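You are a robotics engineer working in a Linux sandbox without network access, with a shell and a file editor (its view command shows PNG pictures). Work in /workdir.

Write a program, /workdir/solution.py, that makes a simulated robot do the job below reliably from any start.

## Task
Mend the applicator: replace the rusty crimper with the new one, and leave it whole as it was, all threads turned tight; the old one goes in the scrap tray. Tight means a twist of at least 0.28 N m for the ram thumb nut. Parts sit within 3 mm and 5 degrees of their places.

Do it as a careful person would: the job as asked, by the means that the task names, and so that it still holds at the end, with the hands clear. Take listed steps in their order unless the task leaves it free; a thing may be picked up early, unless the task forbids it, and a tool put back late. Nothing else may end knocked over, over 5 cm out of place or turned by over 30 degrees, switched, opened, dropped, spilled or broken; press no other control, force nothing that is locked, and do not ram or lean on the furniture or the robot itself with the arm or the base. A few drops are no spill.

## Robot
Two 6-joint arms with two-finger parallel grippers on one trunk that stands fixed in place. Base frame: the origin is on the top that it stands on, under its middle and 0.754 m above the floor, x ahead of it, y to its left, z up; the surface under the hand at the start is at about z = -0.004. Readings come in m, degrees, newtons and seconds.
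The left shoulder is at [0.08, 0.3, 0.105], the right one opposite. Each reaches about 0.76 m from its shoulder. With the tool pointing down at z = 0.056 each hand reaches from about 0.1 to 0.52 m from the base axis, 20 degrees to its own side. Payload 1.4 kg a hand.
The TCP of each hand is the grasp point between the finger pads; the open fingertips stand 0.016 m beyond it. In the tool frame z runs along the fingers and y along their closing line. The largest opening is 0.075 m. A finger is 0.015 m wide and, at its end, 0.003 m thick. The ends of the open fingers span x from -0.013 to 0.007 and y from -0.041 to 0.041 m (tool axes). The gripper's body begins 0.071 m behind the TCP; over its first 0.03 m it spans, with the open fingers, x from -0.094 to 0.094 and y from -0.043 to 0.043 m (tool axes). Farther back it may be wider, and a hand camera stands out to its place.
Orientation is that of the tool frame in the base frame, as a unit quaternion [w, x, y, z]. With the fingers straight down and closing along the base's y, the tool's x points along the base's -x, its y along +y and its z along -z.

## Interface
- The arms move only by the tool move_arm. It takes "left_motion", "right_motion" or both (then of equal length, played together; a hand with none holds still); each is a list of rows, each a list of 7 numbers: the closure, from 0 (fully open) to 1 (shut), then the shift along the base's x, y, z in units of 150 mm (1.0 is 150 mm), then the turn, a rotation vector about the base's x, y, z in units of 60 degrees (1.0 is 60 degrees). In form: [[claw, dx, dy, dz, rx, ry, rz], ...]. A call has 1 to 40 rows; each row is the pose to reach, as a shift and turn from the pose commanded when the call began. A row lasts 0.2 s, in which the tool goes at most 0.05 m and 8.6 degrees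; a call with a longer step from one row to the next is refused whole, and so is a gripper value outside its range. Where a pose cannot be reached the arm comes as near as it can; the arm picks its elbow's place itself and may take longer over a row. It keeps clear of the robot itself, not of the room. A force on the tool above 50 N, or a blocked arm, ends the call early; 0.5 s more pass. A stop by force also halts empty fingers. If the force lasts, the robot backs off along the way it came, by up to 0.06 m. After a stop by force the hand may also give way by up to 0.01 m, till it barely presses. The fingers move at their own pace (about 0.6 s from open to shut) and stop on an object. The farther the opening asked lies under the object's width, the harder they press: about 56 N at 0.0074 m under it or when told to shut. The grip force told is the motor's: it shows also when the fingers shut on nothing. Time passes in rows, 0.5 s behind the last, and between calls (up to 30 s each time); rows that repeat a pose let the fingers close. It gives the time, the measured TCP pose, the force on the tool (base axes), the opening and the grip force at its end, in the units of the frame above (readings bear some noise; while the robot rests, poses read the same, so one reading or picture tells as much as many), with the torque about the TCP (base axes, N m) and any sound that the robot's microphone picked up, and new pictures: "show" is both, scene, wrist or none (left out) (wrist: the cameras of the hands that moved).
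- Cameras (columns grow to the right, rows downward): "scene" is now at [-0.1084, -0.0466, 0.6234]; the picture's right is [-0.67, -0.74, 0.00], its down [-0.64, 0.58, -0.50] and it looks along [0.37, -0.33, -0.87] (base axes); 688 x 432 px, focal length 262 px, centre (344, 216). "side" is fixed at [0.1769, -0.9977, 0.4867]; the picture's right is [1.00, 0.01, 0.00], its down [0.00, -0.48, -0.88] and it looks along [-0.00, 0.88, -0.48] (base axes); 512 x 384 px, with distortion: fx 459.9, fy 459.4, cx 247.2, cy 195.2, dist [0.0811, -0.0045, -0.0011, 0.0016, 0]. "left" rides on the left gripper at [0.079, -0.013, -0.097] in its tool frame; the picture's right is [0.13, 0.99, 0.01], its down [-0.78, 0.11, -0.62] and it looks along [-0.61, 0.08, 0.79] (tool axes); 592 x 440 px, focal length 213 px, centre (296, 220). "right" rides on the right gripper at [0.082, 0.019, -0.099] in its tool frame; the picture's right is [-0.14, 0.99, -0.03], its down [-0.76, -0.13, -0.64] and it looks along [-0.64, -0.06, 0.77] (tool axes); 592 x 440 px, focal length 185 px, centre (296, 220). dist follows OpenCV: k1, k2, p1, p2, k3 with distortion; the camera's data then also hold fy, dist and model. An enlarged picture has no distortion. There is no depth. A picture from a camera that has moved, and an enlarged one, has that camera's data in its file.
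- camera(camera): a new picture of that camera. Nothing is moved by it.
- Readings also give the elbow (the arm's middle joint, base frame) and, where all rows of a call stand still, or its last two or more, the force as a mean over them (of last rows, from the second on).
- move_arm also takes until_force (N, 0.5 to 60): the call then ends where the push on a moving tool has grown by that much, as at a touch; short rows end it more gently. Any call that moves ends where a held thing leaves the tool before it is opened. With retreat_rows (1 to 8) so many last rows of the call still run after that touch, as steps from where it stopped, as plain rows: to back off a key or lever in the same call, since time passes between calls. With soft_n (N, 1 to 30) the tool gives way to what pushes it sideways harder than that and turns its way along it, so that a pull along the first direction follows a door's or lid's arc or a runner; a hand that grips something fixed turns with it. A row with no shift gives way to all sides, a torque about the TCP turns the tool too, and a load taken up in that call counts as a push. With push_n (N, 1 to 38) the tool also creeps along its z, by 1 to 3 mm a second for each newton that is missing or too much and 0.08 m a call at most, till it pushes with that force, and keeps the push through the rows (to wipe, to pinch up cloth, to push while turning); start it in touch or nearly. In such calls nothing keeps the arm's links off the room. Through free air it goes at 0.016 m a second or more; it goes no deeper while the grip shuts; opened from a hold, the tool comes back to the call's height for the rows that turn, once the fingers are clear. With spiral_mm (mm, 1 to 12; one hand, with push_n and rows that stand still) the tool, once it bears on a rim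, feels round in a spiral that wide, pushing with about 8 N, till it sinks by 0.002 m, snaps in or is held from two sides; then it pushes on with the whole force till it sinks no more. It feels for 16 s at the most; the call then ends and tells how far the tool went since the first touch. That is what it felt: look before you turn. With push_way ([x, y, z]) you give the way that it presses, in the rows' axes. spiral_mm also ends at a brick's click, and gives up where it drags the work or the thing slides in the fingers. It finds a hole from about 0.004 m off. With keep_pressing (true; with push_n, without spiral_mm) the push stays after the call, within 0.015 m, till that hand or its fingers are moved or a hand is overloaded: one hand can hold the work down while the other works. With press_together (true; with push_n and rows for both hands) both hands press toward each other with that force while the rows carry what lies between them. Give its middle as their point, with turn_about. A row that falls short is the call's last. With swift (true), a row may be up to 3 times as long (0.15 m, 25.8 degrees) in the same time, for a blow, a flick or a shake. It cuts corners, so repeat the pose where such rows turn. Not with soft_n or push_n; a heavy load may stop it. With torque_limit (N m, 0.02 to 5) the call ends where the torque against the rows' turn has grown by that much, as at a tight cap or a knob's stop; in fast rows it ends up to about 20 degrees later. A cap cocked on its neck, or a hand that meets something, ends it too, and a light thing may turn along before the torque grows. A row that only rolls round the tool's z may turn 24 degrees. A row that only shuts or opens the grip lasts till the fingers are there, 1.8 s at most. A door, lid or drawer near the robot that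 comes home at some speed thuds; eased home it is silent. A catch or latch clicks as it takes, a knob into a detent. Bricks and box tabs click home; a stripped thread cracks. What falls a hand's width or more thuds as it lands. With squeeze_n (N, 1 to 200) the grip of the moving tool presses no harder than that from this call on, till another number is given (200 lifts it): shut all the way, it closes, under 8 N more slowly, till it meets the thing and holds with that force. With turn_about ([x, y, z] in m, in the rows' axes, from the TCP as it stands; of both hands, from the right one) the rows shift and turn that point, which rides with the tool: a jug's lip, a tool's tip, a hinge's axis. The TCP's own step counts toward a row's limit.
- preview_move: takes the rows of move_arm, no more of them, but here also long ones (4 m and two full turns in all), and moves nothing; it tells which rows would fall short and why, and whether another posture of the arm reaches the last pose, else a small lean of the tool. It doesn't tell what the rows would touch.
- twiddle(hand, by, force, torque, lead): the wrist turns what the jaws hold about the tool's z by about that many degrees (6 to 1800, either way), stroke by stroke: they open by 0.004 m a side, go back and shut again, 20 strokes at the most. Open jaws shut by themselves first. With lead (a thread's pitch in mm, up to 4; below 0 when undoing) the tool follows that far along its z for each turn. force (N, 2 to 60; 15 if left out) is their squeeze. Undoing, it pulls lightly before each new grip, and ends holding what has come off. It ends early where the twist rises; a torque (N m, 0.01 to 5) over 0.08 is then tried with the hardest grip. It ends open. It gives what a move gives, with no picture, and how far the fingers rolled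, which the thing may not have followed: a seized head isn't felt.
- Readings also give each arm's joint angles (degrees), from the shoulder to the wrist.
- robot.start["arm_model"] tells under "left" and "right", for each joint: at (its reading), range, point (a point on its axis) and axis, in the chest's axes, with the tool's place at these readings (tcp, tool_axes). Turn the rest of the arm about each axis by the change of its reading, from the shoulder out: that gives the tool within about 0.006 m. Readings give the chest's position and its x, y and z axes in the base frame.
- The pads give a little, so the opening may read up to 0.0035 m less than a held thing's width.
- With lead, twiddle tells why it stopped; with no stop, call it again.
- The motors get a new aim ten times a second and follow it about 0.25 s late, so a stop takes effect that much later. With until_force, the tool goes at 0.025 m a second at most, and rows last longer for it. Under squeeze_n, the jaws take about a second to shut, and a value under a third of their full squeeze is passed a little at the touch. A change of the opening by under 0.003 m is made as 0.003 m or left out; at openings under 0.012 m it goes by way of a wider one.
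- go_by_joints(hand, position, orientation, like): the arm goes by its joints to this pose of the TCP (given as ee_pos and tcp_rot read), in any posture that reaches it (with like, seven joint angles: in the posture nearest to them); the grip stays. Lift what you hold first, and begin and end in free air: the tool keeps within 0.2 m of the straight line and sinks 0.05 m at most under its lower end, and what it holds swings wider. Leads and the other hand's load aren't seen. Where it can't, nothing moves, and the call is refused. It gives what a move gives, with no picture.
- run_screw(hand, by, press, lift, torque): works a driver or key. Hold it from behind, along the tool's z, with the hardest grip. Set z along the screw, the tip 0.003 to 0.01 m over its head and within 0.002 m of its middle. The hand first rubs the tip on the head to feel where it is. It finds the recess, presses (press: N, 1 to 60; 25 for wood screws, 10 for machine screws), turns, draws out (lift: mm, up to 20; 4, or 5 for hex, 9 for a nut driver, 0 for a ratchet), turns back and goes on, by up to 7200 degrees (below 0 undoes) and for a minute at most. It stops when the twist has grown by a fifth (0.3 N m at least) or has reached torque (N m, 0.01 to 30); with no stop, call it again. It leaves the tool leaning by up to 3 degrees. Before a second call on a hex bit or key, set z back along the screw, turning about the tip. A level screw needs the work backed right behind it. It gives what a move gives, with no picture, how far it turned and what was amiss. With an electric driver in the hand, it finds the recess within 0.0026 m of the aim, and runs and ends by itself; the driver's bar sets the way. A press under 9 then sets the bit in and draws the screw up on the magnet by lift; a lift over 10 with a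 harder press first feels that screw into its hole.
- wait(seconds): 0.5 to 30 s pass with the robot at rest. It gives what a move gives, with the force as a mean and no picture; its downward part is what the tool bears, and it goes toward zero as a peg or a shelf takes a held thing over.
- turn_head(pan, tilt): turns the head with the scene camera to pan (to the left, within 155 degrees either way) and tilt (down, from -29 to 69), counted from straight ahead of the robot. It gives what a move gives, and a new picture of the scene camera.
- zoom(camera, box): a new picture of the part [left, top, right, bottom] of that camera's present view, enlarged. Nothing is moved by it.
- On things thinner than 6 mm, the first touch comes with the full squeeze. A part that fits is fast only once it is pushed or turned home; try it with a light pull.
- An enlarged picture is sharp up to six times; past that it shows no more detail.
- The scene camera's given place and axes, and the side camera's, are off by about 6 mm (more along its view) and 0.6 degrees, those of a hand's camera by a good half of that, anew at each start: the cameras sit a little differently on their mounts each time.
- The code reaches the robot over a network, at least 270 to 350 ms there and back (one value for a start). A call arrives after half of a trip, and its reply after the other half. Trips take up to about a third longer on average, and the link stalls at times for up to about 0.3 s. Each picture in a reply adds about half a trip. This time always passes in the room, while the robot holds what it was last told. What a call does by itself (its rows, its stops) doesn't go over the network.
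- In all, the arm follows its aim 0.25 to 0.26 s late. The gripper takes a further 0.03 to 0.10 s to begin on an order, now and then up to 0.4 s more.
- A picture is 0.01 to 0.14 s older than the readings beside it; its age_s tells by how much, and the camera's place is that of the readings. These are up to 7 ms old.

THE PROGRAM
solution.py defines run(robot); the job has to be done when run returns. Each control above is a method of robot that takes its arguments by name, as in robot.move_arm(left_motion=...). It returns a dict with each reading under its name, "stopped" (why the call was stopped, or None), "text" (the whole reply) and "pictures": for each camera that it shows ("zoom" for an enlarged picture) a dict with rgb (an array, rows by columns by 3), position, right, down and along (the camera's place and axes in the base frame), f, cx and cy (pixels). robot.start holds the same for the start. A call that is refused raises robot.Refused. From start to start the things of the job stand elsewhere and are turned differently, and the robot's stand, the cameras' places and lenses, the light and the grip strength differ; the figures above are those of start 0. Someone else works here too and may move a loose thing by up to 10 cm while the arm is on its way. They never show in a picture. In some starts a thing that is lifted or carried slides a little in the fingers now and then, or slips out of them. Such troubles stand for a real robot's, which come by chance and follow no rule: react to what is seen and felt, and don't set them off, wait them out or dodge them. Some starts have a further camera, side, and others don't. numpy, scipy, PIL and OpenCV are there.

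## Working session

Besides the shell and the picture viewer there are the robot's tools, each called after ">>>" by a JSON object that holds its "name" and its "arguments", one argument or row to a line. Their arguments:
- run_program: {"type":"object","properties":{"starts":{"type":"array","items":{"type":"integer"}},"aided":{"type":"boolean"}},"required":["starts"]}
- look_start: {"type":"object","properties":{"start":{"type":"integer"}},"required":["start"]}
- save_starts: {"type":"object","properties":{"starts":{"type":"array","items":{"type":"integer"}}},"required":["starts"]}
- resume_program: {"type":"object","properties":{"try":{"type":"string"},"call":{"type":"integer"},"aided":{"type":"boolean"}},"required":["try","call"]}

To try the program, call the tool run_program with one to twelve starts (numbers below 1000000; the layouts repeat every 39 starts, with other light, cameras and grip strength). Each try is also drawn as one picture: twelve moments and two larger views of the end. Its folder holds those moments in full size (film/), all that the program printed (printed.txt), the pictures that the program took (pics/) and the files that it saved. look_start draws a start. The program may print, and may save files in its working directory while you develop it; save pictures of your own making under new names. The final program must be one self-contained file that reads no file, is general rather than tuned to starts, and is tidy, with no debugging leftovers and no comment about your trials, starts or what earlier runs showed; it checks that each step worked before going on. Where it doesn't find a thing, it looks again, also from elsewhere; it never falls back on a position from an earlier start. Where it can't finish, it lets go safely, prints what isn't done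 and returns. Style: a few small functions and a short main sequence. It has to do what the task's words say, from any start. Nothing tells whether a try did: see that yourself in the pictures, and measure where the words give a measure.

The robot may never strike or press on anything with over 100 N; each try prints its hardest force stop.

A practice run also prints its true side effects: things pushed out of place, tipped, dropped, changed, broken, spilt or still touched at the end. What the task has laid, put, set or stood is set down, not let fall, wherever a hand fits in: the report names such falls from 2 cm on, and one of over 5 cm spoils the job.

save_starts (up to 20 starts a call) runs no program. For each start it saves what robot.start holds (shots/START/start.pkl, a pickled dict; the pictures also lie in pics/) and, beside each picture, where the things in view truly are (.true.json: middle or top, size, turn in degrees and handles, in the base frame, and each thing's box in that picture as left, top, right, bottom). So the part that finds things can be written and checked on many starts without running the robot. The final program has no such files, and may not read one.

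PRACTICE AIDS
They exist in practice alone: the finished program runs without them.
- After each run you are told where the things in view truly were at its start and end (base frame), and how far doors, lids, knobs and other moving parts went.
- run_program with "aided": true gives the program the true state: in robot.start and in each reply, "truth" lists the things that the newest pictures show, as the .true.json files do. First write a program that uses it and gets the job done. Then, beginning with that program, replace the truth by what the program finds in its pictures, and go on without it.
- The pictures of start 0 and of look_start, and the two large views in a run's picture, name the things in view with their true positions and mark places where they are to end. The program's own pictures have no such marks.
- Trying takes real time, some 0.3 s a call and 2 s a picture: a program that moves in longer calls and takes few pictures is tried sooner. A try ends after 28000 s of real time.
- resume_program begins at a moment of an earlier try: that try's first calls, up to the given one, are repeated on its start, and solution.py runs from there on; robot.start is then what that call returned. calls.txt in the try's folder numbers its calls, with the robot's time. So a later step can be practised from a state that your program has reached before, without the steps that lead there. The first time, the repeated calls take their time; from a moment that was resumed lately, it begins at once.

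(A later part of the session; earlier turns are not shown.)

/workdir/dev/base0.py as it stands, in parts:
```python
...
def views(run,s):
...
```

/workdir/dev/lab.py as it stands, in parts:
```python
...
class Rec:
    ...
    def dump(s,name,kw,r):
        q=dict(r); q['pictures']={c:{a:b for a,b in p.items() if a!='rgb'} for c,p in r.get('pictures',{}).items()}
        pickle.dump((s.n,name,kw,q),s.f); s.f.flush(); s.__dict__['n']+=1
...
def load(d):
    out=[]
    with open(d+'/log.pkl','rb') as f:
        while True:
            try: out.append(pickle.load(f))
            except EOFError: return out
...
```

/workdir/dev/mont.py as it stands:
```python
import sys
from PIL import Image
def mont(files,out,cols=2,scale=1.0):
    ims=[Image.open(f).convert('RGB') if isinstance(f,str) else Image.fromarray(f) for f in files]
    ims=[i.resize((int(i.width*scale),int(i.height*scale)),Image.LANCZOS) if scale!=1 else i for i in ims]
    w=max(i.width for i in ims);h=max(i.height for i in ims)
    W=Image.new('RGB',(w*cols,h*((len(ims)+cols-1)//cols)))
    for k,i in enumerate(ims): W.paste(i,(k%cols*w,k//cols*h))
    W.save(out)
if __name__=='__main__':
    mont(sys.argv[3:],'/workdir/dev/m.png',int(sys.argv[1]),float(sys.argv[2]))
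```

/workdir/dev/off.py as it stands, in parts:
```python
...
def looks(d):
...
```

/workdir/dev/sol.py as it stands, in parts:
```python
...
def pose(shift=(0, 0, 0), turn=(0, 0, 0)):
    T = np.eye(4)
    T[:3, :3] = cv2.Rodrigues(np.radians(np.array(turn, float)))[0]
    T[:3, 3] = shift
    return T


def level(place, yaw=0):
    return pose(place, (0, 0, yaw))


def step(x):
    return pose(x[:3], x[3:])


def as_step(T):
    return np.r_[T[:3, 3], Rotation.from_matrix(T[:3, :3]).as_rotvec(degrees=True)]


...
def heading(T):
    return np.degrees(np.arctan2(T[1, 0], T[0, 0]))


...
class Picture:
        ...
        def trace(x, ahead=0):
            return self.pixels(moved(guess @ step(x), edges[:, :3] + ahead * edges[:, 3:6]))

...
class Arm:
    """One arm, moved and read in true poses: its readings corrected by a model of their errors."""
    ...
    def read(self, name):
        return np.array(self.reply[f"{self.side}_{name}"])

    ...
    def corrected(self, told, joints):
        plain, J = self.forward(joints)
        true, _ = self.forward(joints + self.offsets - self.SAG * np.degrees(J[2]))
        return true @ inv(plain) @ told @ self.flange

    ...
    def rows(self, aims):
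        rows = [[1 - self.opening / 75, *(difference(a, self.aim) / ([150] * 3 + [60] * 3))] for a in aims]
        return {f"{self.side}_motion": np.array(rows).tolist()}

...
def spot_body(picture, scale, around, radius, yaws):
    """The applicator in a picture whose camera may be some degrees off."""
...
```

```bash
cd /workdir && cut -c1-170 runs/016_start2/trace.txt | awk '/> unscrew/{u++} u==2&&/> set_down/{u=3} u!=2' | grep -v "turn  0.6[0-9].*Tz-\?0.[01]" | sed -e 's/  */ /g' | head -215
```

```text
 26 left body [228.3 331.4 -6.9] -91.6 k 1.025 off [ 0. -1.1 -0.2 2.6 0.9 3.7]
 26 > find new crimper t 44.0 real 28
 28 spot new crimper r280 1.00 [203.8 62.3 13.8 -0. -0.1 173.6]
 29 spot new crimper r40 1.00 [203.6 62.8 13.5 0. -0.1 173.7]
 29 > find_tray t 50.1 real 32
 31 find_tray [-166.8 -124.4 4. -0. -0. -138.6]
 31 > lay_aside thumb nut t 56.7 real 34
 35 free_place thumb nut [ 8. 104. 0. 0. 0. -0.]
 35 > unscrew thumb nut t 61.7 real 37
 39 settle [-0.5 -0.6 -0.5 -0. 0.2 0.1] F[0.7 0. 0.7] Tz0.04 gap39.8
 40 settle [-0.1 0.4 -0.4 0.1 0. -0.3] F[-0.7 -0.2 0.2] Tz0.03 gap39.8
 41 close_on thumb nut gap -1.5 [ 0. 0. 20.7] yaw 180.0 tilt 0.0
 59 slide [ -0.8 -0.4 -10.2 0.1 0.5 -0. ] F[ -2. -1. -14.1] Tz-0.05 gap24.5
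 60 slide [-0. 1.1 0.2 0.1 0.2 -0. ] F[0.8 0. 0.1] Tz0.03 gap24.5
 66 slide [ -0.5 -0.2 -10.5 -0.1 0.2 -0. ] F[ -2.4 -1.3 -14.8] Tz0.1 gap24.1
 67 slide [-0. 0. -0.2 0.1 0.1 -0. ] F[-1.1 0.6 -0.3] Tz0.03 gap24.1
 73 slide [ -0.8 0.1 -10.4 -0. 0.6 -0. ] F[ -2.3 -3.1 -15.3] Tz0.02 gap24.0
 74 slide [-0.2 0.3 0.1 0.1 0.1 -0.2] F[1.9 0.6 0.4] Tz-0.02 gap24.0
 80 slide [ 0.6 0.3 0.8 -0.1 0.1 0.1] F[-0.4 -1.6 -3. ] Tz0.04 gap24.5
 81 slide [ 0.6 -0.4 -0.3 -0. 0.2 -0.1] F[-0.7 0.1 -2.1] Tz0.05 gap24.5
 81 > set_down t 203.7 real 122
 83 slide [-1.1 0.2 3.2 0.2 -0.1 0.2] F[ 0.3 -0.4 5. ] Tz0.03 gap24.5
 85 slide [0.9 0.2 2.4 0.3 0.1 0. ] F[-1.6 0.2 -1.3] Tz-0.03 gap39.4
 86 spot thumb nut r40 0.88 [ 7.1 102.4 -0. -0. -0. 0. ]
 86 > lay_aside thumb nut t 217.5 real 132
 90 free_place thumb nut [-66. 90. 0. 0. 0. -0.]
 149 > set_down t 402.9 real 252
 151 slide [-1.6 0.8 2.5 0.1 0.2 0.2] F[ 0.5 -1. 6.8] Tz0.03 gap24.5
 153 slide [ 1.2 1.5 1.5 0.1 -0.2 0.2] F[-0.6 -0.8 -1.4] Tz0.01 gap39.4
 154 spot thumb nut r40 0.86 [-68.2 88.3 0. -0. 0. -0. ]
 154 > lay_aside clamp plate t 417.1 real 261
 158 free_place clamp plate [ 96. 114. 0. 0. 0. -0.]
 160 > take clamp plate t 425.0 real 266
 166 settle [ 0.3 0. 0.8 0.1 -0.1 -0.2] F[ 0.2 -0.3 0.7] Tz0.01 gap41.0
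 167 close_on clamp plate gap -1.0 [-0. 0.3 17. ] yaw 179.8 tilt 0.2
 167 > lift_off clamp plate t 442.3 real 273
 168 slide [-0.7 0.6 -0.7 0.1 0.3 0.2] F[ 0.3 -0.3 -2.8] Tz-0.01 gap25.7
 168 > set_down t 445.0 real 276
 170 slide [-0.9 0.6 3. -0.2 0.3 0. ] F[-2. 0.9 6.7] Tz-0.09 gap25.7
 172 slide [-0.4 1.2 -0.1 -0.2 -0.1 0. ] F[-0.6 0.2 -1.1] Tz0.01 gap40.6
 173 spot clamp plate r40 0.94 [ 94.1 112.8 0.7 -0. -0. 0.2]
 173 > lay_aside outer punch t 453.4 real 281
 180 free_place outer punch [158. -4. 0. 0. 0. -0.]
 182 > take outer punch t 464.1 real 286
 188 settle [ 0.2 -0. -0.3 0. -0.1 0. ] F[-1.2 0.1 0.4] Tz0.01 gap38.8
 189 close_on outer punch gap -0.8 [ 0. 0.2 15.9] yaw -180.0 tilt 0.1
 189 > lift_off outer punch t 481.2 real 293
 190 slide [-0.6 0.3 -1.2 -0.1 0.1 0. ] F[ 0.8 0.7 -2.7] Tz0.02 gap23.8
 190 > set_down t 483.9 real 295
 192 slide [-1.9 1.2 4.8 -0.1 0.3 0.1] F[-0.3 1.2 7.3] Tz-0.05 gap23.8
 194 slide [-1.1 1.3 0.6 -0.2 -0. 0. ] F[ 0. 1.4 -1.6] Tz-0.02 gap38.8
 195 spot outer punch r40 0.89 [154.5 -5.6 1.6 -0. -0.1 0.1]
 195 > lay_aside blue spacer t 492.5 real 301
 211 free_place blue spacer [172. -64. 0. 0. 0. -0.]
 212 > take blue spacer t 519.3 real 314
 219 settle [ 0.1 0.1 0.6 -0. -0.1 0. ] F[-0.4 1. -0.3] Tz0.02 gap36.7
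 220 close_on blue spacer gap -1.2 [-0.1 0.1 16.8] yaw -180.0 tilt 0.2
 220 > lift_off blue spacer t 538.5 real 321
 221 slide [ 0.6 -0. 0.9 -0. -0.1 0.1] F[-0.4 0.1 -2.2] Tz-0.01 gap21.4
 221 > set_down t 541.7 real 323
 223 slide [-2.3 2. 5.1 -0. 0.3 0. ] F[-1.8 2.3 9.6] Tz-0.05 gap21.4
 225 slide [-0.7 -0.2 1.6 -0.1 0.3 0. ] F[-0.9 0.6 -1.6] Tz0.0 gap36.4
 226 spot blue spacer r40 0.98 [168.6 -66.2 2.4 -0. -0.2 0.1]
 226 > scrap rusty crimper t 550.5 real 329
 226 > take rusty crimper t 550.5 real 329
 232 settle [-0.2 -0.3 -0.3 -0.1 0.4 0. ] F[-0.6 0.8 0.3] Tz0.02 gap33.3
 233 close_on rusty crimper gap -0.8 [ 0.3 -0.2 15.9] yaw -180.0 tilt 0.4
 233 > lift_off rusty crimper t 564.5 real 334
 234 slide [-0.4 0.1 -0.1 -0. 0. 0. ] F[-1.4 0.4 -3.7] Tz0.01 gap19.7
 234 > find_tray t 568.1 real 336
 236 find_tray [-166.1 -128.2 4. -0. -0. -139.2]
 237 > set_down t 575.4 real 342
 239 slide [-0.7 -0.4 6.2 -0.5 0.3 0. ] F[-0.2 1.3 8.9] Tz0.06 gap19.7
 241 slide [-0.3 0.9 1.5 -0. 0.4 0.1] F[-0.6 0. -2. ] Tz-0.01 gap34.7
 242 spot rusty crimper r40 0.99 [-152.7 -112.8 7.7 -0.2 -0. -139.2]
 242 > mount new crimper t 584.5 real 348
 245 > take new crimper t 584.5 real 349
 249 spot new crimper r40 0.97 [203.7 60.6 11.6 -0. 0. 173.2]
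 254 settle [-0.2 0.6 0.5 -0.1 -0.1 0.2] F[-0.2 0.2 0. ] Tz0.02 gap34.7
 255 close_on new crimper gap -0.8 [ 0.6 0.2 16.7] yaw -179.8 tilt 0.1
 266 free_place new crimper [ 202. -124. 0. 0. 0. -0.]
 266 > set_down t 629.5 real 373
 268 slide [0.5 0.8 6.1 0.3 0.4 0.6] F[-0.4 0.4 8.2] Tz-0.03 gap19.7
 270 slide [ 0.7 -1.4 2.4 -0.2 0.3 0.3] F[ 1.4 -1.7 -0.5] Tz-0.02 gap34.7
 271 spot new crimper r40 0.92 [ 200.7 -123.4 3.5 -0. -0. 0.7]
 271 > take new crimper t 638.6 real 377
 271 !! take new crimper the new crimper is out of reach
 271 !! mount new crimper the new crimper is out of reach
 271 > mount new crimper t 638.6 real 377
 274 > take new crimper t 638.6 real 378
 278 spot new crimper r40 0.92 [ 200.7 -123.3 3. -0. -0. 0.8]
 281 settle [ 0.4 -0. 0.2 0.5 0.2 -0.1] F[-0.4 0.7 -0.8] Tz0.01 gap34.7
 282 close_on new crimper gap -0.8 [ 0. 0.4 16.4] yaw 179.9 tilt 0.5
 282 > lower_on new crimper t 652.6 real 383
 284 measure_hold 0.94 [-0.6 0.3 16.5] yaw -179.8 tilt 1.2
 285 see_body 1.00 [-1.3 -0.7 -0.4 0. 0. 0.1]
 289 settle [-0.2 -0.3 1.1 -0. -0. -0.3] F[-0.6 0.1 -0.8] Tz0.01 gap19.7
 290 slide [-0.3 -0.7 -1.5 0. 0.1 0. ] F[-0.3 -0.3 -0.9] Tz0.01 gap19.7
 291 slide [-0.6 -1.2 3.2 0. 0.1 -0.1] F[-0.7 -0.2 6.4] Tz-0.04 gap19.7
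 294 see_body 0.99 [-0.4 -0.7 -0. 0. 0. -0.1]
 295 rise_of new crimper -0.2 0.96 0.67 0.47 0.27
 295 > mount blue spacer t 681.8 real 401
 298 > take blue spacer t 681.8 real 402
 302 spot blue spacer r40 0.97 [169.4 -67.2 2.2 -0. -0.1 -0.2]
 306 settle [-0.7 0.1 0. -0.2 -0.1 -0.2] F[-0.9 0.7 -0.3] Tz-0.01 gap37.7
 307 close_on blue spacer gap -1.2 [-0.1 -0.7 16.2] yaw 179.8 tilt 0.2
 307 > lower_on blue spacer t 701.4 real 409
 309 measure_hold 0.93 [-0.4 0.3 16.8] yaw 179.2 tilt 0.5
 310 see_body 1.00 [-0.7 -0.3 -0.6 0. 0. 0.1]
 314 settle [ 0.8 0. 0.4 -0. -0.1 -0.1] F[0.5 0.4 0.6] Tz-0.01 gap21.4
 315 slide [-0.3 -0.3 -1.4 0. 0.2 0.1] F[ 0.3 -0.1 0.2] Tz-0.02 gap21.4
 316 slide [-0.7 0.3 3. 0.1 0.4 0.3] F[-1.2 -0.5 6.5] Tz0.01 gap21.4
 319 see_body 1.00 [-1. -0.9 -0.1 0. 0. 0. ]
 320 rise_of blue spacer -0.2 0.90 0.90 0.90 0.48
 320 > mount outer punch t 729.6 real 427
 323 > take outer punch t 729.6 real 428
 327 spot outer punch r40 0.93 [155.2 -6.2 1. -0. -0.1 0. ]
 333 settle [-0.2 0.1 0.6 -0.2 0. -0.2] F[-0.7 0.3 1.3] Tz-0.04 gap39.4
 334 close_on outer punch gap -0.8 [-0.1 -0.2 16.8] yaw 179.8 tilt 0.2
 334 > lower_on outer punch t 756.3 real 437
 336 measure_hold 0.93 [-0.4 0.4 16.6] yaw 179.8 tilt 0.6
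 337 see_body 0.99 [-1.1 -0.8 -0.5 0. 0. 0.1]
 340 settle [ 0.2 0.3 -0.3 -0.1 0.2 -0.4] F[ 0.4 1. -1.4] Tz0.0 gap23.8
 341 slide [ 0.4 -0.2 -0.4 -0.3 -0.3 0.1] F[-0.1 0.9 0. ] Tz-0.03 gap23.8
 342 slide [ 0.2 0.1 2.7 -0.3 -0.2 0.1] F[ 0.5 -0.3 4.9] Tz-0.02 gap23.8
 345 see_body 1.00 [-0.8 -0.6 -0.2 0. 0. -0.1]
 346 rise_of outer punch -0.9 0.88 0.90 0.27 0.29
 346 > mount clamp plate t 780.0 real 452
 349 > take clamp plate t 780.0 real 453
 353 spot clamp plate r40 0.97 [ 94.8 112.6 -0.2 -0. -0. 0.1]
 357 settle [ 0.2 -0.2 0.7 0.2 -0.3 0.1] F[-0.3 -0.1 -0.3] Tz0.0 gap41.8
 358 close_on clamp plate gap -1.0 [ 0.2 0.2 16.9] yaw -179.9 tilt 0.4
 358 > lower_on clamp plate t 798.7 real 460
 360 measure_hold 0.88 [ 0.9 0. 16.7] yaw 180.0 tilt 0.9
 361 see_body 0.99 [-1.3 -0.5 -0.6 0. 0. 0.1]
 365 settle [-0.7 -0.3 0.3 -0.2 0.1 -0.1] F[-0.4 -0.4 -1.3] Tz-0.03 gap25.7
 366 slide [-0. -0.3 -1.2 -0.1 0.3 -0.1] F[ 0. -1.4 0.2] Tz-0.01 gap25.7
 367 slide [-0.1 -0.4 2.8 -0.2 0.1 0. ] F[-1.4 0.3 3.3] Tz-0.07 gap25.7
 370 see_body 1.00 [-1.1 -0.6 -0.3 0. 0. 0. ]
 371 rise_of clamp plate 0.4 0.85 0.81 0.83 0.34
 371 > mount thumb nut t 824.8 real 476
 377 > take thumb nut t 824.8 real 477
 381 spot thumb nut r40 0.89 [ 5.8 102.3 -0. -0. 0. 0. ]
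 387 settle [ 1.3 -0.6 -0.2 -0.1 -0.1 -0.5] F[ 1.2 -1. 0.8] Tz0.01 gap40.6
 388 close_on thumb nut gap -1.1 [ 0.6 1.3 20.5] yaw 179.5 tilt 0.1
 388 > lower_on thumb nut t 851.8 real 486
 390 measure_hold 0.79 [ 0.5 -0.4 20.4] yaw -41.4 tilt 0.3
 391 see_body 1.00 [-0.8 0.2 0.7 0. 0. 0.2]
 392 settle [ 0.1 -0. -0. 0. 0.4 0. ] F[-1.4 0. -1.1] Tz-0.01 gap24.5
 393 slide [ 0. 0. -0.3 -0. -0.1 0.2] F[ 1.4 -2.1 1.8] Tz0.01 gap24.5
 394 slide [-0.1 0. 2.1 -0. -0.1 0. ] F[0.6 0.1 5.8] Tz0.06 gap24.5
 394 > screw_down thumb nut t 866.7 real 495
 396 follow stopped in row 4 (left hand): the torque grew by the amount asked; the commanded pose is now the measured one
 396 turn 0.01 [ 0.2 -0.9 3.4 0. -0.2 85.8] F[ 0.5 -0.1 -0.5] Tz-0.07 gap24.5
 401 turn 0.12 [-0.3 -1. -0.2 -0.2 -0.4 1.7] F[0.1 0.3 0.7] Tz0.09 gap23.8
 402 turn 0.51 [-0.3 0.3 -1.4 0.1 0.4 1.3] F[ 2.4 0.9 -0.2] Tz0.03 gap23.8
 410 follow stopped in row 3 (left hand): the torque grew by the amount asked; the commanded pose is now the measured one
 410 turn 0.01 [ -0.3 -0.1 -0.3 -0.3 0.1 -132.1] F[1. 0.1 0.8] Tz-0.01 gap24.5
 415 turn 0.12 [-0.1 -0.6 -0.5 -0.1 -0.2 1.2] F[-2.4 1.5 -0.1] Tz0.09 gap24.5
 416 turn 0.51 [-0.9 0.4 -1.5 0.1 0.6 1.2] F[-1.9 0.4 -0.1] Tz0.09 gap24.5
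 428 follow stopped in row 20 (left hand): the torque grew by the amount asked; the commanded pose is now the measured one
 428 turn 0.39 [-0.3 0.5 0.6 0.2 0.3 89.2] F[-0.1 1.5 0.3] Tz-0.02 gap24.1
 433 turn 0.12 [-0.4 -1.2 0.8 -0.3 -0.5 1.6] F[ 0.3 -0.2 3.4] Tz0.04 gap24.5
 434 turn 0.51 [-0.1 0.6 -0.5 0.1 0.5 1.8] F[-2. 0.8 0.2] Tz0.06 gap24.5
 439 follow stopped in row 11 (left hand): the torque grew by the amount asked; the commanded pose is now the measured one
 439 turn 0.18 [ 0.4 0.3 0.9 -0.6 -0.3 165.8] F[ 1. 0.4 -0.2] Tz-0.01 gap24.0
 445 follow stopped in row 6 (left hand): the torque grew by the amount asked; the commanded pose is now the measured one
 445 turn 0.01 [-0.8 0.1 -0.5 -0. 0.1 41.2] F[0.1 0. 1.3] Tz-0.01 gap24.1
 448 see_body 0.99 [ 0.1 0.1 -0.2 0. 0. 0.1]
 449 rise_of thumb nut 2.6 0.90 0.90 0.90 0.10
 449 !! mount thumb nut the thumb nut is not home
 449 > mount thumb nut t 1026.0 real 589
 449 > unscrew thumb nut t 1026.0 real 589
 456 settle [ 0.4 0.4 -1. -0.2 0.1 0.1] F[1.2 0.5 0.3] Tz-0.02 gap39.3
 457 settle [-0.9 0.2 -0.5 -0. 0.2 0.1] F[-0.1 -0.5 -0.8] Tz0.01 gap39.3
 458 close_on thumb nut gap -1.8 [ 0. 0. 20.7] yaw 180.0 tilt 0.0
 459 turn 0.25 [-0.3 0.1 0.1 -0.2 0.4 -1.4] F[ 0.3 -0.5 -0.3] Tz-0.08 gap23.8
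 464 turn 0.25 [ 0.1 0.6 0.8 -0.1 0.3 -1.5] F[-1.1 0.4 -0.6] Tz-0.04 gap24.1
 469 turn 0.25 [ 0. 0.5 0.5 -0.2 0.4 -1.4] F[-0.4 1.2 -0.9] Tz-0.03 gap24.1
 474 turn 0.25 [ 0.4 0.7 0.2 -0. 0.5 -1.5] F[0.4 1.9 0.3] Tz-0.09 gap24.3
 479 turn 0.25 [ 1.2 0.9 0.9 0.3 -0. -1.2] F[1.6 1.6 1.5] Tz-0.11 gap24.3
 484 turn 0.25 [ 0.5 0.7 0.6 0.1 0.3 -1.5] F[-0.9 0.4 0.2] Tz-0.05 gap24.5
 489 turn 0.25 [ 0.2 0.7 0.9 0.1 0.2 -1.3] F[3.5 2. 1.3] Tz-0.09 gap24.5
 494 turn 0.25 [ 0.2 0.2 0.2 -0. 0.3 -1.5] F[ 0.6 0.1 -0.7] Tz-0.1 gap24.5
 499 turn 0.25 [ 0.1 -0.3 -0.5 0.3 0.5 -1.4] F[-0.6 4. -0.2] Tz-0.08 gap24.5
 500 slide [ -0.9 -0.4 -10.3 0. 0.2 -0.1] F[ -4.9 0. -14.5] Tz0.0 gap24.5
 501 slide [-0.1 0.6 -0.6 0. -0. -0. ] F[-2.3 0.8 0.1] Tz0.02 gap24.5
 506 turn 0.25 [ 0.3 0.5 0.6 0.2 0.4 -1.3] F[-0.4 1.7 0. ] Tz-0.09 gap24.5
 507 slide [ -0.7 -0.9 -10.3 -0. 0.4 -0.3] F[ -5.1 -0.1 -13.2] Tz0.04 gap24.5
 508 slide [ 0.3 -0.1 0. 0.1 -0.1 -0.3] F[3. 1.8 0.3] Tz-0.05 gap24.5
 513 turn 0.25 [ 0.5 0.7 0.5 0.2 0.3 -1.3] F[2.7 1.2 0.5] Tz-0.05 gap24.3
 514 slide [ -1. -0.2 -10.3 -0. 0.4 -0.2] F[ -1.8 -1.4 -13.7] Tz-0.01 gap24.3
 515 slide [-0. -0.3 -0.3 0.1 0. -0.1] F[1.2 1.5 1.9] Tz-0.03 gap24.3
 520 turn 0.25 [ 0.4 -0.1 0.9 0.2 0.4 -1.3] F[1.8 4.1 0. ] Tz-0.06 gap24.1
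 521 slide [ -0.9 -0.5 -10.1 -0.1 0.3 -0. ] F[ -4.5 -0.2 -16.2] Tz0.03 gap24.1
 522 slide [-0.2 0.1 -0.3 -0. 0. -0.1] F[-1.2 1. 2.1] Tz-0.04 gap24.1
 527 turn 0.25 [ 0.6 0.3 0.7 0.7 0.5 -0.5] F[ 2.7 -0.1 1. ] Tz-0.05 gap24.1
 528 slide [ 1.5 -0.5 1. 0.3 -0. 0.1] F[-0.1 0. -1.4] Tz-0.03 gap24.1
 529 slide [ 0.8 0.4 1.7 0.1 -0.2 0. ] F[-2.2 -1.7 -2.5] Tz0.04 gap24.1
 529 > lower_on thumb nut t 1243.3 real 701
 531 measure_hold 0.85 [-0.7 0. 18.2] yaw -41.4 tilt 0.5
 532 see_body 1.00 [ 0.3 -0. 0.3 0. 0. -0. ]
 533 settle [ 0.3 -0.2 -0.5 0.4 0.4 -0.2] F[-0.1 0.2 -1.5] Tz0.0 gap24.1
 534 slide [ 0.4 -0.4 -0.3 0. -0.1 -0.2] F[1.5 2.5 2.7] Tz0.0 gap24.1
 535 slide [ 0.4 0. 2.3 0. -0.1 -0.1] F[1.7 1.5 5.5] Tz0.04 gap24.1
 535 > screw_down thumb nut t 1253.4 real 709
 537 follow stopped in row 4 (left hand): the torque grew by the amount asked; the commanded pose is now the measured one
 537 turn 0.02 [-0.4 0.2 3. -0.2 -0.4 82.8] F[-0.5 2.5 -0.6] Tz-0.02 gap24.1
 543 turn 0.12 [ 0.1 -0.1 0. -0. -0.2 1.6] F[0.2 1.3 1. ] Tz0.06 gap24.5
 544 turn 0.51 [-0.7 -0.2 -1.2 -0.3 0.5 2. ] F[-2.2 0.9 0.3] Tz0.06 gap24.5
 549 follow stopped in row 23 (left hand): the torque grew by the amount asked; the commanded pose is now the measured one
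 549 turn 0.42 [ 0.1 0.5 0.7 0.1 0.3 77.6] F[0.3 1.5 0.2] Tz-0.04 gap23.6
 554 turn 0.12 [-0.3 -1.2 -0. -0.4 -0.4 1.5] F[-2.1 0.6 0.4] Tz0.06 gap24.0
 555 turn 0.51 [-0.4 0.7 -1. 0.2 0.3 1.2] F[ 2.7 0.6 -0.5] Tz0.04 gap24.0
 585 follow stopped in row 3 (left hand): the torque grew by the amount asked; the commanded pose is now the measured one
```

```bash
cd /workdir
sed -n '/> mount new/,$p' runs/016_start17/trace.txt | sed -e 's/  */ /g' | cut -c1-230 | head -70
```

```text
 230 > mount new crimper t 575.1 real 361
 233 > take new crimper t 575.1 real 361
 254 spot new crimper r40 0.41 [ 84.3 -82.7 14.8 0. 0. -26. ]
 254 > find new crimper t 590.2 real 371
 257 spot new crimper r280 1.00 [ 82. -88. 12.8 -0. -0. -21.5]
 258 spot new crimper r40 0.91 [ 82. -87.9 12.6 -0. -0.1 -21.5]
 293 spot new crimper r40 0.97 [ 80.2 -88.5 13.2 0. 0.1 -21.1]
 297 follow stops so far: 1, the hardest at 55 N | stopped in row 2 (left hand): the force on the tool passed its limit at 55 N (the readings are from after the stop); the commanded pose is now the measured one
 298 follow stops so far: 2, the hardest at 61 N | stopped in row 8 (left hand): the force on the tool passed its limit at 61 N (the readings are from after the stop); the commanded pose is now the measured one
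 299 follow stops so far: 2, the hardest at 61 N
 299 !! settle the hand did not get to its place
 299 !! take new crimper the hand did not get to its place
 299 !! mount new crimper the hand did not get to its place
 299 > mount new crimper t 639.1 real 394
 302 > take new crimper t 639.1 real 395
 309 follow stops so far: 2, the hardest at 61 N
 310 follow stops so far: 2, the hardest at 61 N
 311 spot new crimper r40 0.91 [ 80.2 -86.7 13.1 0. 0.1 -20.7]
 312 follow stops so far: 2, the hardest at 61 N
 313 follow stops so far: 2, the hardest at 61 N
 314 follow stops so far: 2, the hardest at 61 N
 315 follow stops so far: 2, the hardest at 61 N
 316 follow left hand out of reach, approached as far as the arm can: row 1 (row 1: the arm would meet the robot's body; short by 0.004 m and 1.0 degrees) | stops so far: 2, the hardest at 61 N
 317 follow left hand out of reach, approached as far as the arm can: row 1 (row 1: the arm would meet the robot's body; short by 0.009 m and 3.0 degrees) | stops so far: 2, the hardest at 61 N
 317 !! settle the hand did not get to its place
 317 !! take new crimper the hand did not get to its place
 317 !! mount new crimper the hand did not get to its place
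 317 > mount new crimper t 663.2 real 407
 320 > take new crimper t 663.2 real 407
 361 follow left hand out of reach, approached as far as the arm can: row 1 (row 1: the arm would meet the robot's body; short by 0.022 m and 0.0 degrees) | stops so far: 2, the hardest at 61 N
 362 follow stops so far: 2, the hardest at 61 N
 363 spot new crimper r40 0.91 [ 83.1 -91.3 11.2 -0.1 -0.1 -21. ]
 364 follow stops so far: 3, the hardest at 61 N | stopped in row 11 (left hand): the force on the tool passed its limit at 52 N (the readings are from after the stop); the commanded pose is now the measured one
 365 follow stops so far: 3, the hardest at 61 N
 366 follow stops so far: 3, the hardest at 61 N
 367 follow stops so far: 3, the hardest at 61 N
 368 follow stops so far: 3, the hardest at 61 N
 369 follow stops so far: 3, the hardest at 61 N
 369 settle [ 0.2 -2.3 -0.4 -0.3 -0.1 0.2] F[0.7 1.5 3.8] Tz0.02 gap34.9
 370 follow stops so far: 3, the hardest at 61 N
 371 follow stops so far: 3, the hardest at 61 N
 371 !! close_on new crimper the new crimper is not between the fingers
 371 !! take new crimper the new crimper is not between the fingers
 371 !! mount new crimper the new crimper is not between the fingers
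 371 > mount new crimper t 707.4 real 448
 373 > take new crimper t 707.4 real 449
 535 !! take new crimper the new crimper is out of reach
 535 !! mount new crimper the new crimper is out of reach
 535 > mount new crimper t 707.4 real 560
 537 > take new crimper t 707.4 real 561
 699 !! take new crimper the new crimper is out of reach
 699 !! mount new crimper the new crimper is out of reach
 699 > withdraw t 707.4 real 674
 700 follow left hand out of reach, approached as far as the arm can: row 1 (row 1: the arm would meet the robot's body; short by 0.018 m and 1.0 degrees) | stops so far: 3, the hardest at 61 N
```

```bash
cd /workdir/dev && cat > cal2.py <<'EOF'
from off import *
import sol
def getviews(run):
    d=sorted(glob.glob(f'/workdir/runs/{run}*'),key=len)[0]
    f=sorted(glob.glob(d+'/job*.pkl')+glob.glob(d+'/cal.pkl'),key=len)[0]
    a,m=pickle.load(open(f,'rb'));arm=Arm.__new__(Arm);arm.__dict__.update(a);body=m['body'];k=m.get('k') or m['scale']
    L=load(d);V=[]
    for p in looks(run):
        if p.tag!='': break
        M=spot_body(p,k,body[:3,3],40,heading(body)+np.arange(-9,10,3))
        if M.support<.75: continue
        j=[np.array(r[f'{arm.side}_joint angles'])[Arm.JOINTS] for n,_,_,r in L[:p.n+1] if f'{arm.side}_joint angles' in r][-1]
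        seen=inv(p.camera)@M.pose;seen[:3,3]/=k
        if V and abs(V[-1][1]-j).max()<1: V.pop()
        V.append((p.told@inv(arm.told_mount),j,seen))
    return arm,V[1:],L,d
def fit(arm,views,tilt=0,sag=0,j2=.7):
    first = views[0][0] @ arm.mount @ views[0][2]
    spread = np.r_[.3, j2, .7, 3, 3, 3, [.7] * 3, [.2] * 3, 50, 50, 20, 10, .06,[tilt+1e-4]*2,[sag+1e-4]*2]
    def apply(x):
        arm.offsets, arm.flange = x[:6], step(x[6:12]);arm.SAG=Arm.SAG+np.r_[0,x[19:21],0,0,0]/250
        arm.B=pose(arm.foot,(*x[17:19],0))@pose(-arm.foot)
        return level(first[:3, 3] * [1, 1, 0] + x[12:15], heading(first) + x[15]), 1 + x[16]
    def misses(x):
        body, scale = apply(x);rows = []
        for told, joints, seen in views:
            seen = pose(seen[:3, 3] * (scale - 1)) @ seen
            rows.append(as_step(inv(body) @ arm.B@arm.corrected(told, joints) @ arm.mount @ seen) / [.5, .4, .4, .2, .2, .2])
        return np.r_[np.ravel(rows), x / spread]
    r=least_squares(misses, np.zeros(21), x_scale=spread, loss="soft_l1", f_scale=2)
    return (*apply(r.x),r)
if __name__=='__main__':
  D={}
  for run in('016_start2','016_start0','016_start1','016_start17','014_start23','014_start37'):
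    arm,V,L,d=getviews(run);C=[]
    if run<'015': pass
    else:
        t=open(d+'/trace.txt').read().split('\n')
        for i,l in enumerate(t):
            if '> set_down' in l and 'slide' in t[i+1]:
                arm.reply=L[int(t[i+1].split()[0])][3];C.append((arm.told,arm.joints))
    D[run]=arm,V,C
  pickle.dump(D,open('cal2.pkl','wb'))
  for run,(arm,V,C) in D.items():
    for kw in({},dict(tilt=1.5),dict(tilt=1.5,j2=1.5),dict(tilt=1.5,sag=.5)):
        body,k,r=fit(arm,V,**kw)
        print(run[4:],len(V),'cost %.1f k %.3f'%(r.cost,k),r.x[1:6].round(1),r.x[17:].round(1),'contact z',np.array([(arm.B@arm.corrected(*c))[2,3]-body[2,3]-16.2 for c in C[2:]]).round(1))
EOF
python3 cal2.py
```

```text
start2 9 cost 22.2 k 1.025 [-1.1 -0.2  2.6  0.9  3.7] [-0. -0. -0. -0.] contact z [0.8 1.5 2.7 6.9 3.6]
start2 9 cost 18.8 k 1.023 [-0.4 -0.3  2.6  1.1  3.9] [-0.1 -0.7 -0.  -0. ] contact z [0.6 0.9 1.7 4.4 1.9]
start2 9 cost 18.7 k 1.023 [-0.5 -0.3  2.6  1.1  3.9] [-0.1 -0.6 -0.  -0. ] contact z [0.7 1.  1.8 4.6 2.1]
start2 9 cost 12.7 k 1.021 [-0.1  0.3  2.9  1.1  3.9] [-0.1 -0.7 -0.6 -0.8] contact z [1.3 0.4 0.9 3.8 1.1]
start0 9 cost 26.5 k 1.029 [-1.1 -0.3  2.3 -0.6 -4.2] [ 0. -0. -0. -0.] contact z [ 0.6  1.9 -0.3  5.7]
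start0 9 cost 19.6 k 1.026 [-0.1 -0.3  2.2 -0.4 -3.9] [ 0.2 -1.  -0.  -0. ] contact z [-0.9 -0.7 -1.1  3.5]
start0 9 cost 19.6 k 1.026 [-0.1 -0.3  2.2 -0.4 -3.9] [ 0.2 -1.  -0.  -0. ] contact z [-0.9 -0.7 -1.1  3.5]
start0 9 cost 12.9 k 1.024 [ 0.2  0.3  2.5 -0.4 -3.9] [ 0.1 -1.  -0.5 -0.8] contact z [-0.1 -0.4 -0.6  3.1]
start1 9 cost 31.1 k 1.039 [-1.3  0.1 -1.2 -1.2  1.3] [ 0. -0. -0. -0.] contact z [ 3.4 -0.3  1.   6.1]
start1 9 cost 18.8 k 1.036 [ 0.2 -0.  -1.3 -1.8  0.8] [-0.1 -1.5 -0.  -0. ] contact z [-0.5 -1.  -1.   4.3]
start1 9 cost 18.8 k 1.036 [ 0.3 -0.1 -1.3 -1.8  0.8] [-0.1 -1.6 -0.  -0. ] contact z [-0.6 -1.1 -1.   4.1]
start1 9 cost 13.0 k 1.033 [ 0.4  0.9 -1.3 -1.7  0.7] [-0.1 -1.5 -0.4 -0.9] contact z [-0.3 -0.9 -0.5  3.3]
start17 9 cost 29.8 k 1.065 [-1.2  0.1  0.8  0.5 -0.9] [-0. -0. -0. -0.] contact z [1.8 2.8 0.5 6.3]
start17 9 cost 16.7 k 1.061 [ 0.3  0.   0.7  0.9 -0.5] [-0.2 -1.5 -0.  -0. ] contact z [ 1.4  1.6 -0.   2.7]
start17 9 cost 16.6 k 1.061 [ 0.4 -0.   0.7  0.9 -0.5] [-0.2 -1.5 -0.  -0. ] contact z [ 1.3  1.5 -0.1  2.6]
start17 9 cost 11.8 k 1.059 [ 0.5  0.7  0.8  0.9 -0.5] [-0.2 -1.5 -0.3 -0.7] contact z [1.4 1.1 0.7 3.4]
start23 10 cost 65.4 k 1.004 [-0.7  0.4 -3.7 -2.2  2.5] [-0. -0. -0. -0.] contact z []
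start23 10 cost 40.1 k 1.007 [ 0.2  0.2 -3.6 -3.2  1.4] [-0.5 -1.4 -0.  -0. ] contact z []
start23 10 cost 40.0 k 1.007 [ 0.3  0.2 -3.6 -3.2  1.4] [-0.5 -1.4 -0.  -0. ] contact z []
start23 10 cost 31.1 k 1.003 [ 0.3  0.5 -2.8 -3.3  1.3] [-0.6 -1.4 -0.5 -1.1] contact z []
start37 9 cost 17.8 k 1.086 [-0.8 -0.5 -0.3  0.9 -0.1] [ 0. -0. -0. -0.] contact z []
start37 9 cost 16.0 k 1.085 [-0.2 -0.5 -0.3  1.  -0.1] [-0.  -0.6 -0.  -0. ] contact z []
start37 9 cost 15.9 k 1.085 [-0.3 -0.5 -0.3  1.  -0.1] [ 0.  -0.5 -0.  -0. ] contact z []
start37 9 cost 10.2 k 1.083 [ 0.1  0.2 -0.3  1.  -0. ] [-0.  -0.5 -0.6 -0.7] contact z []
```

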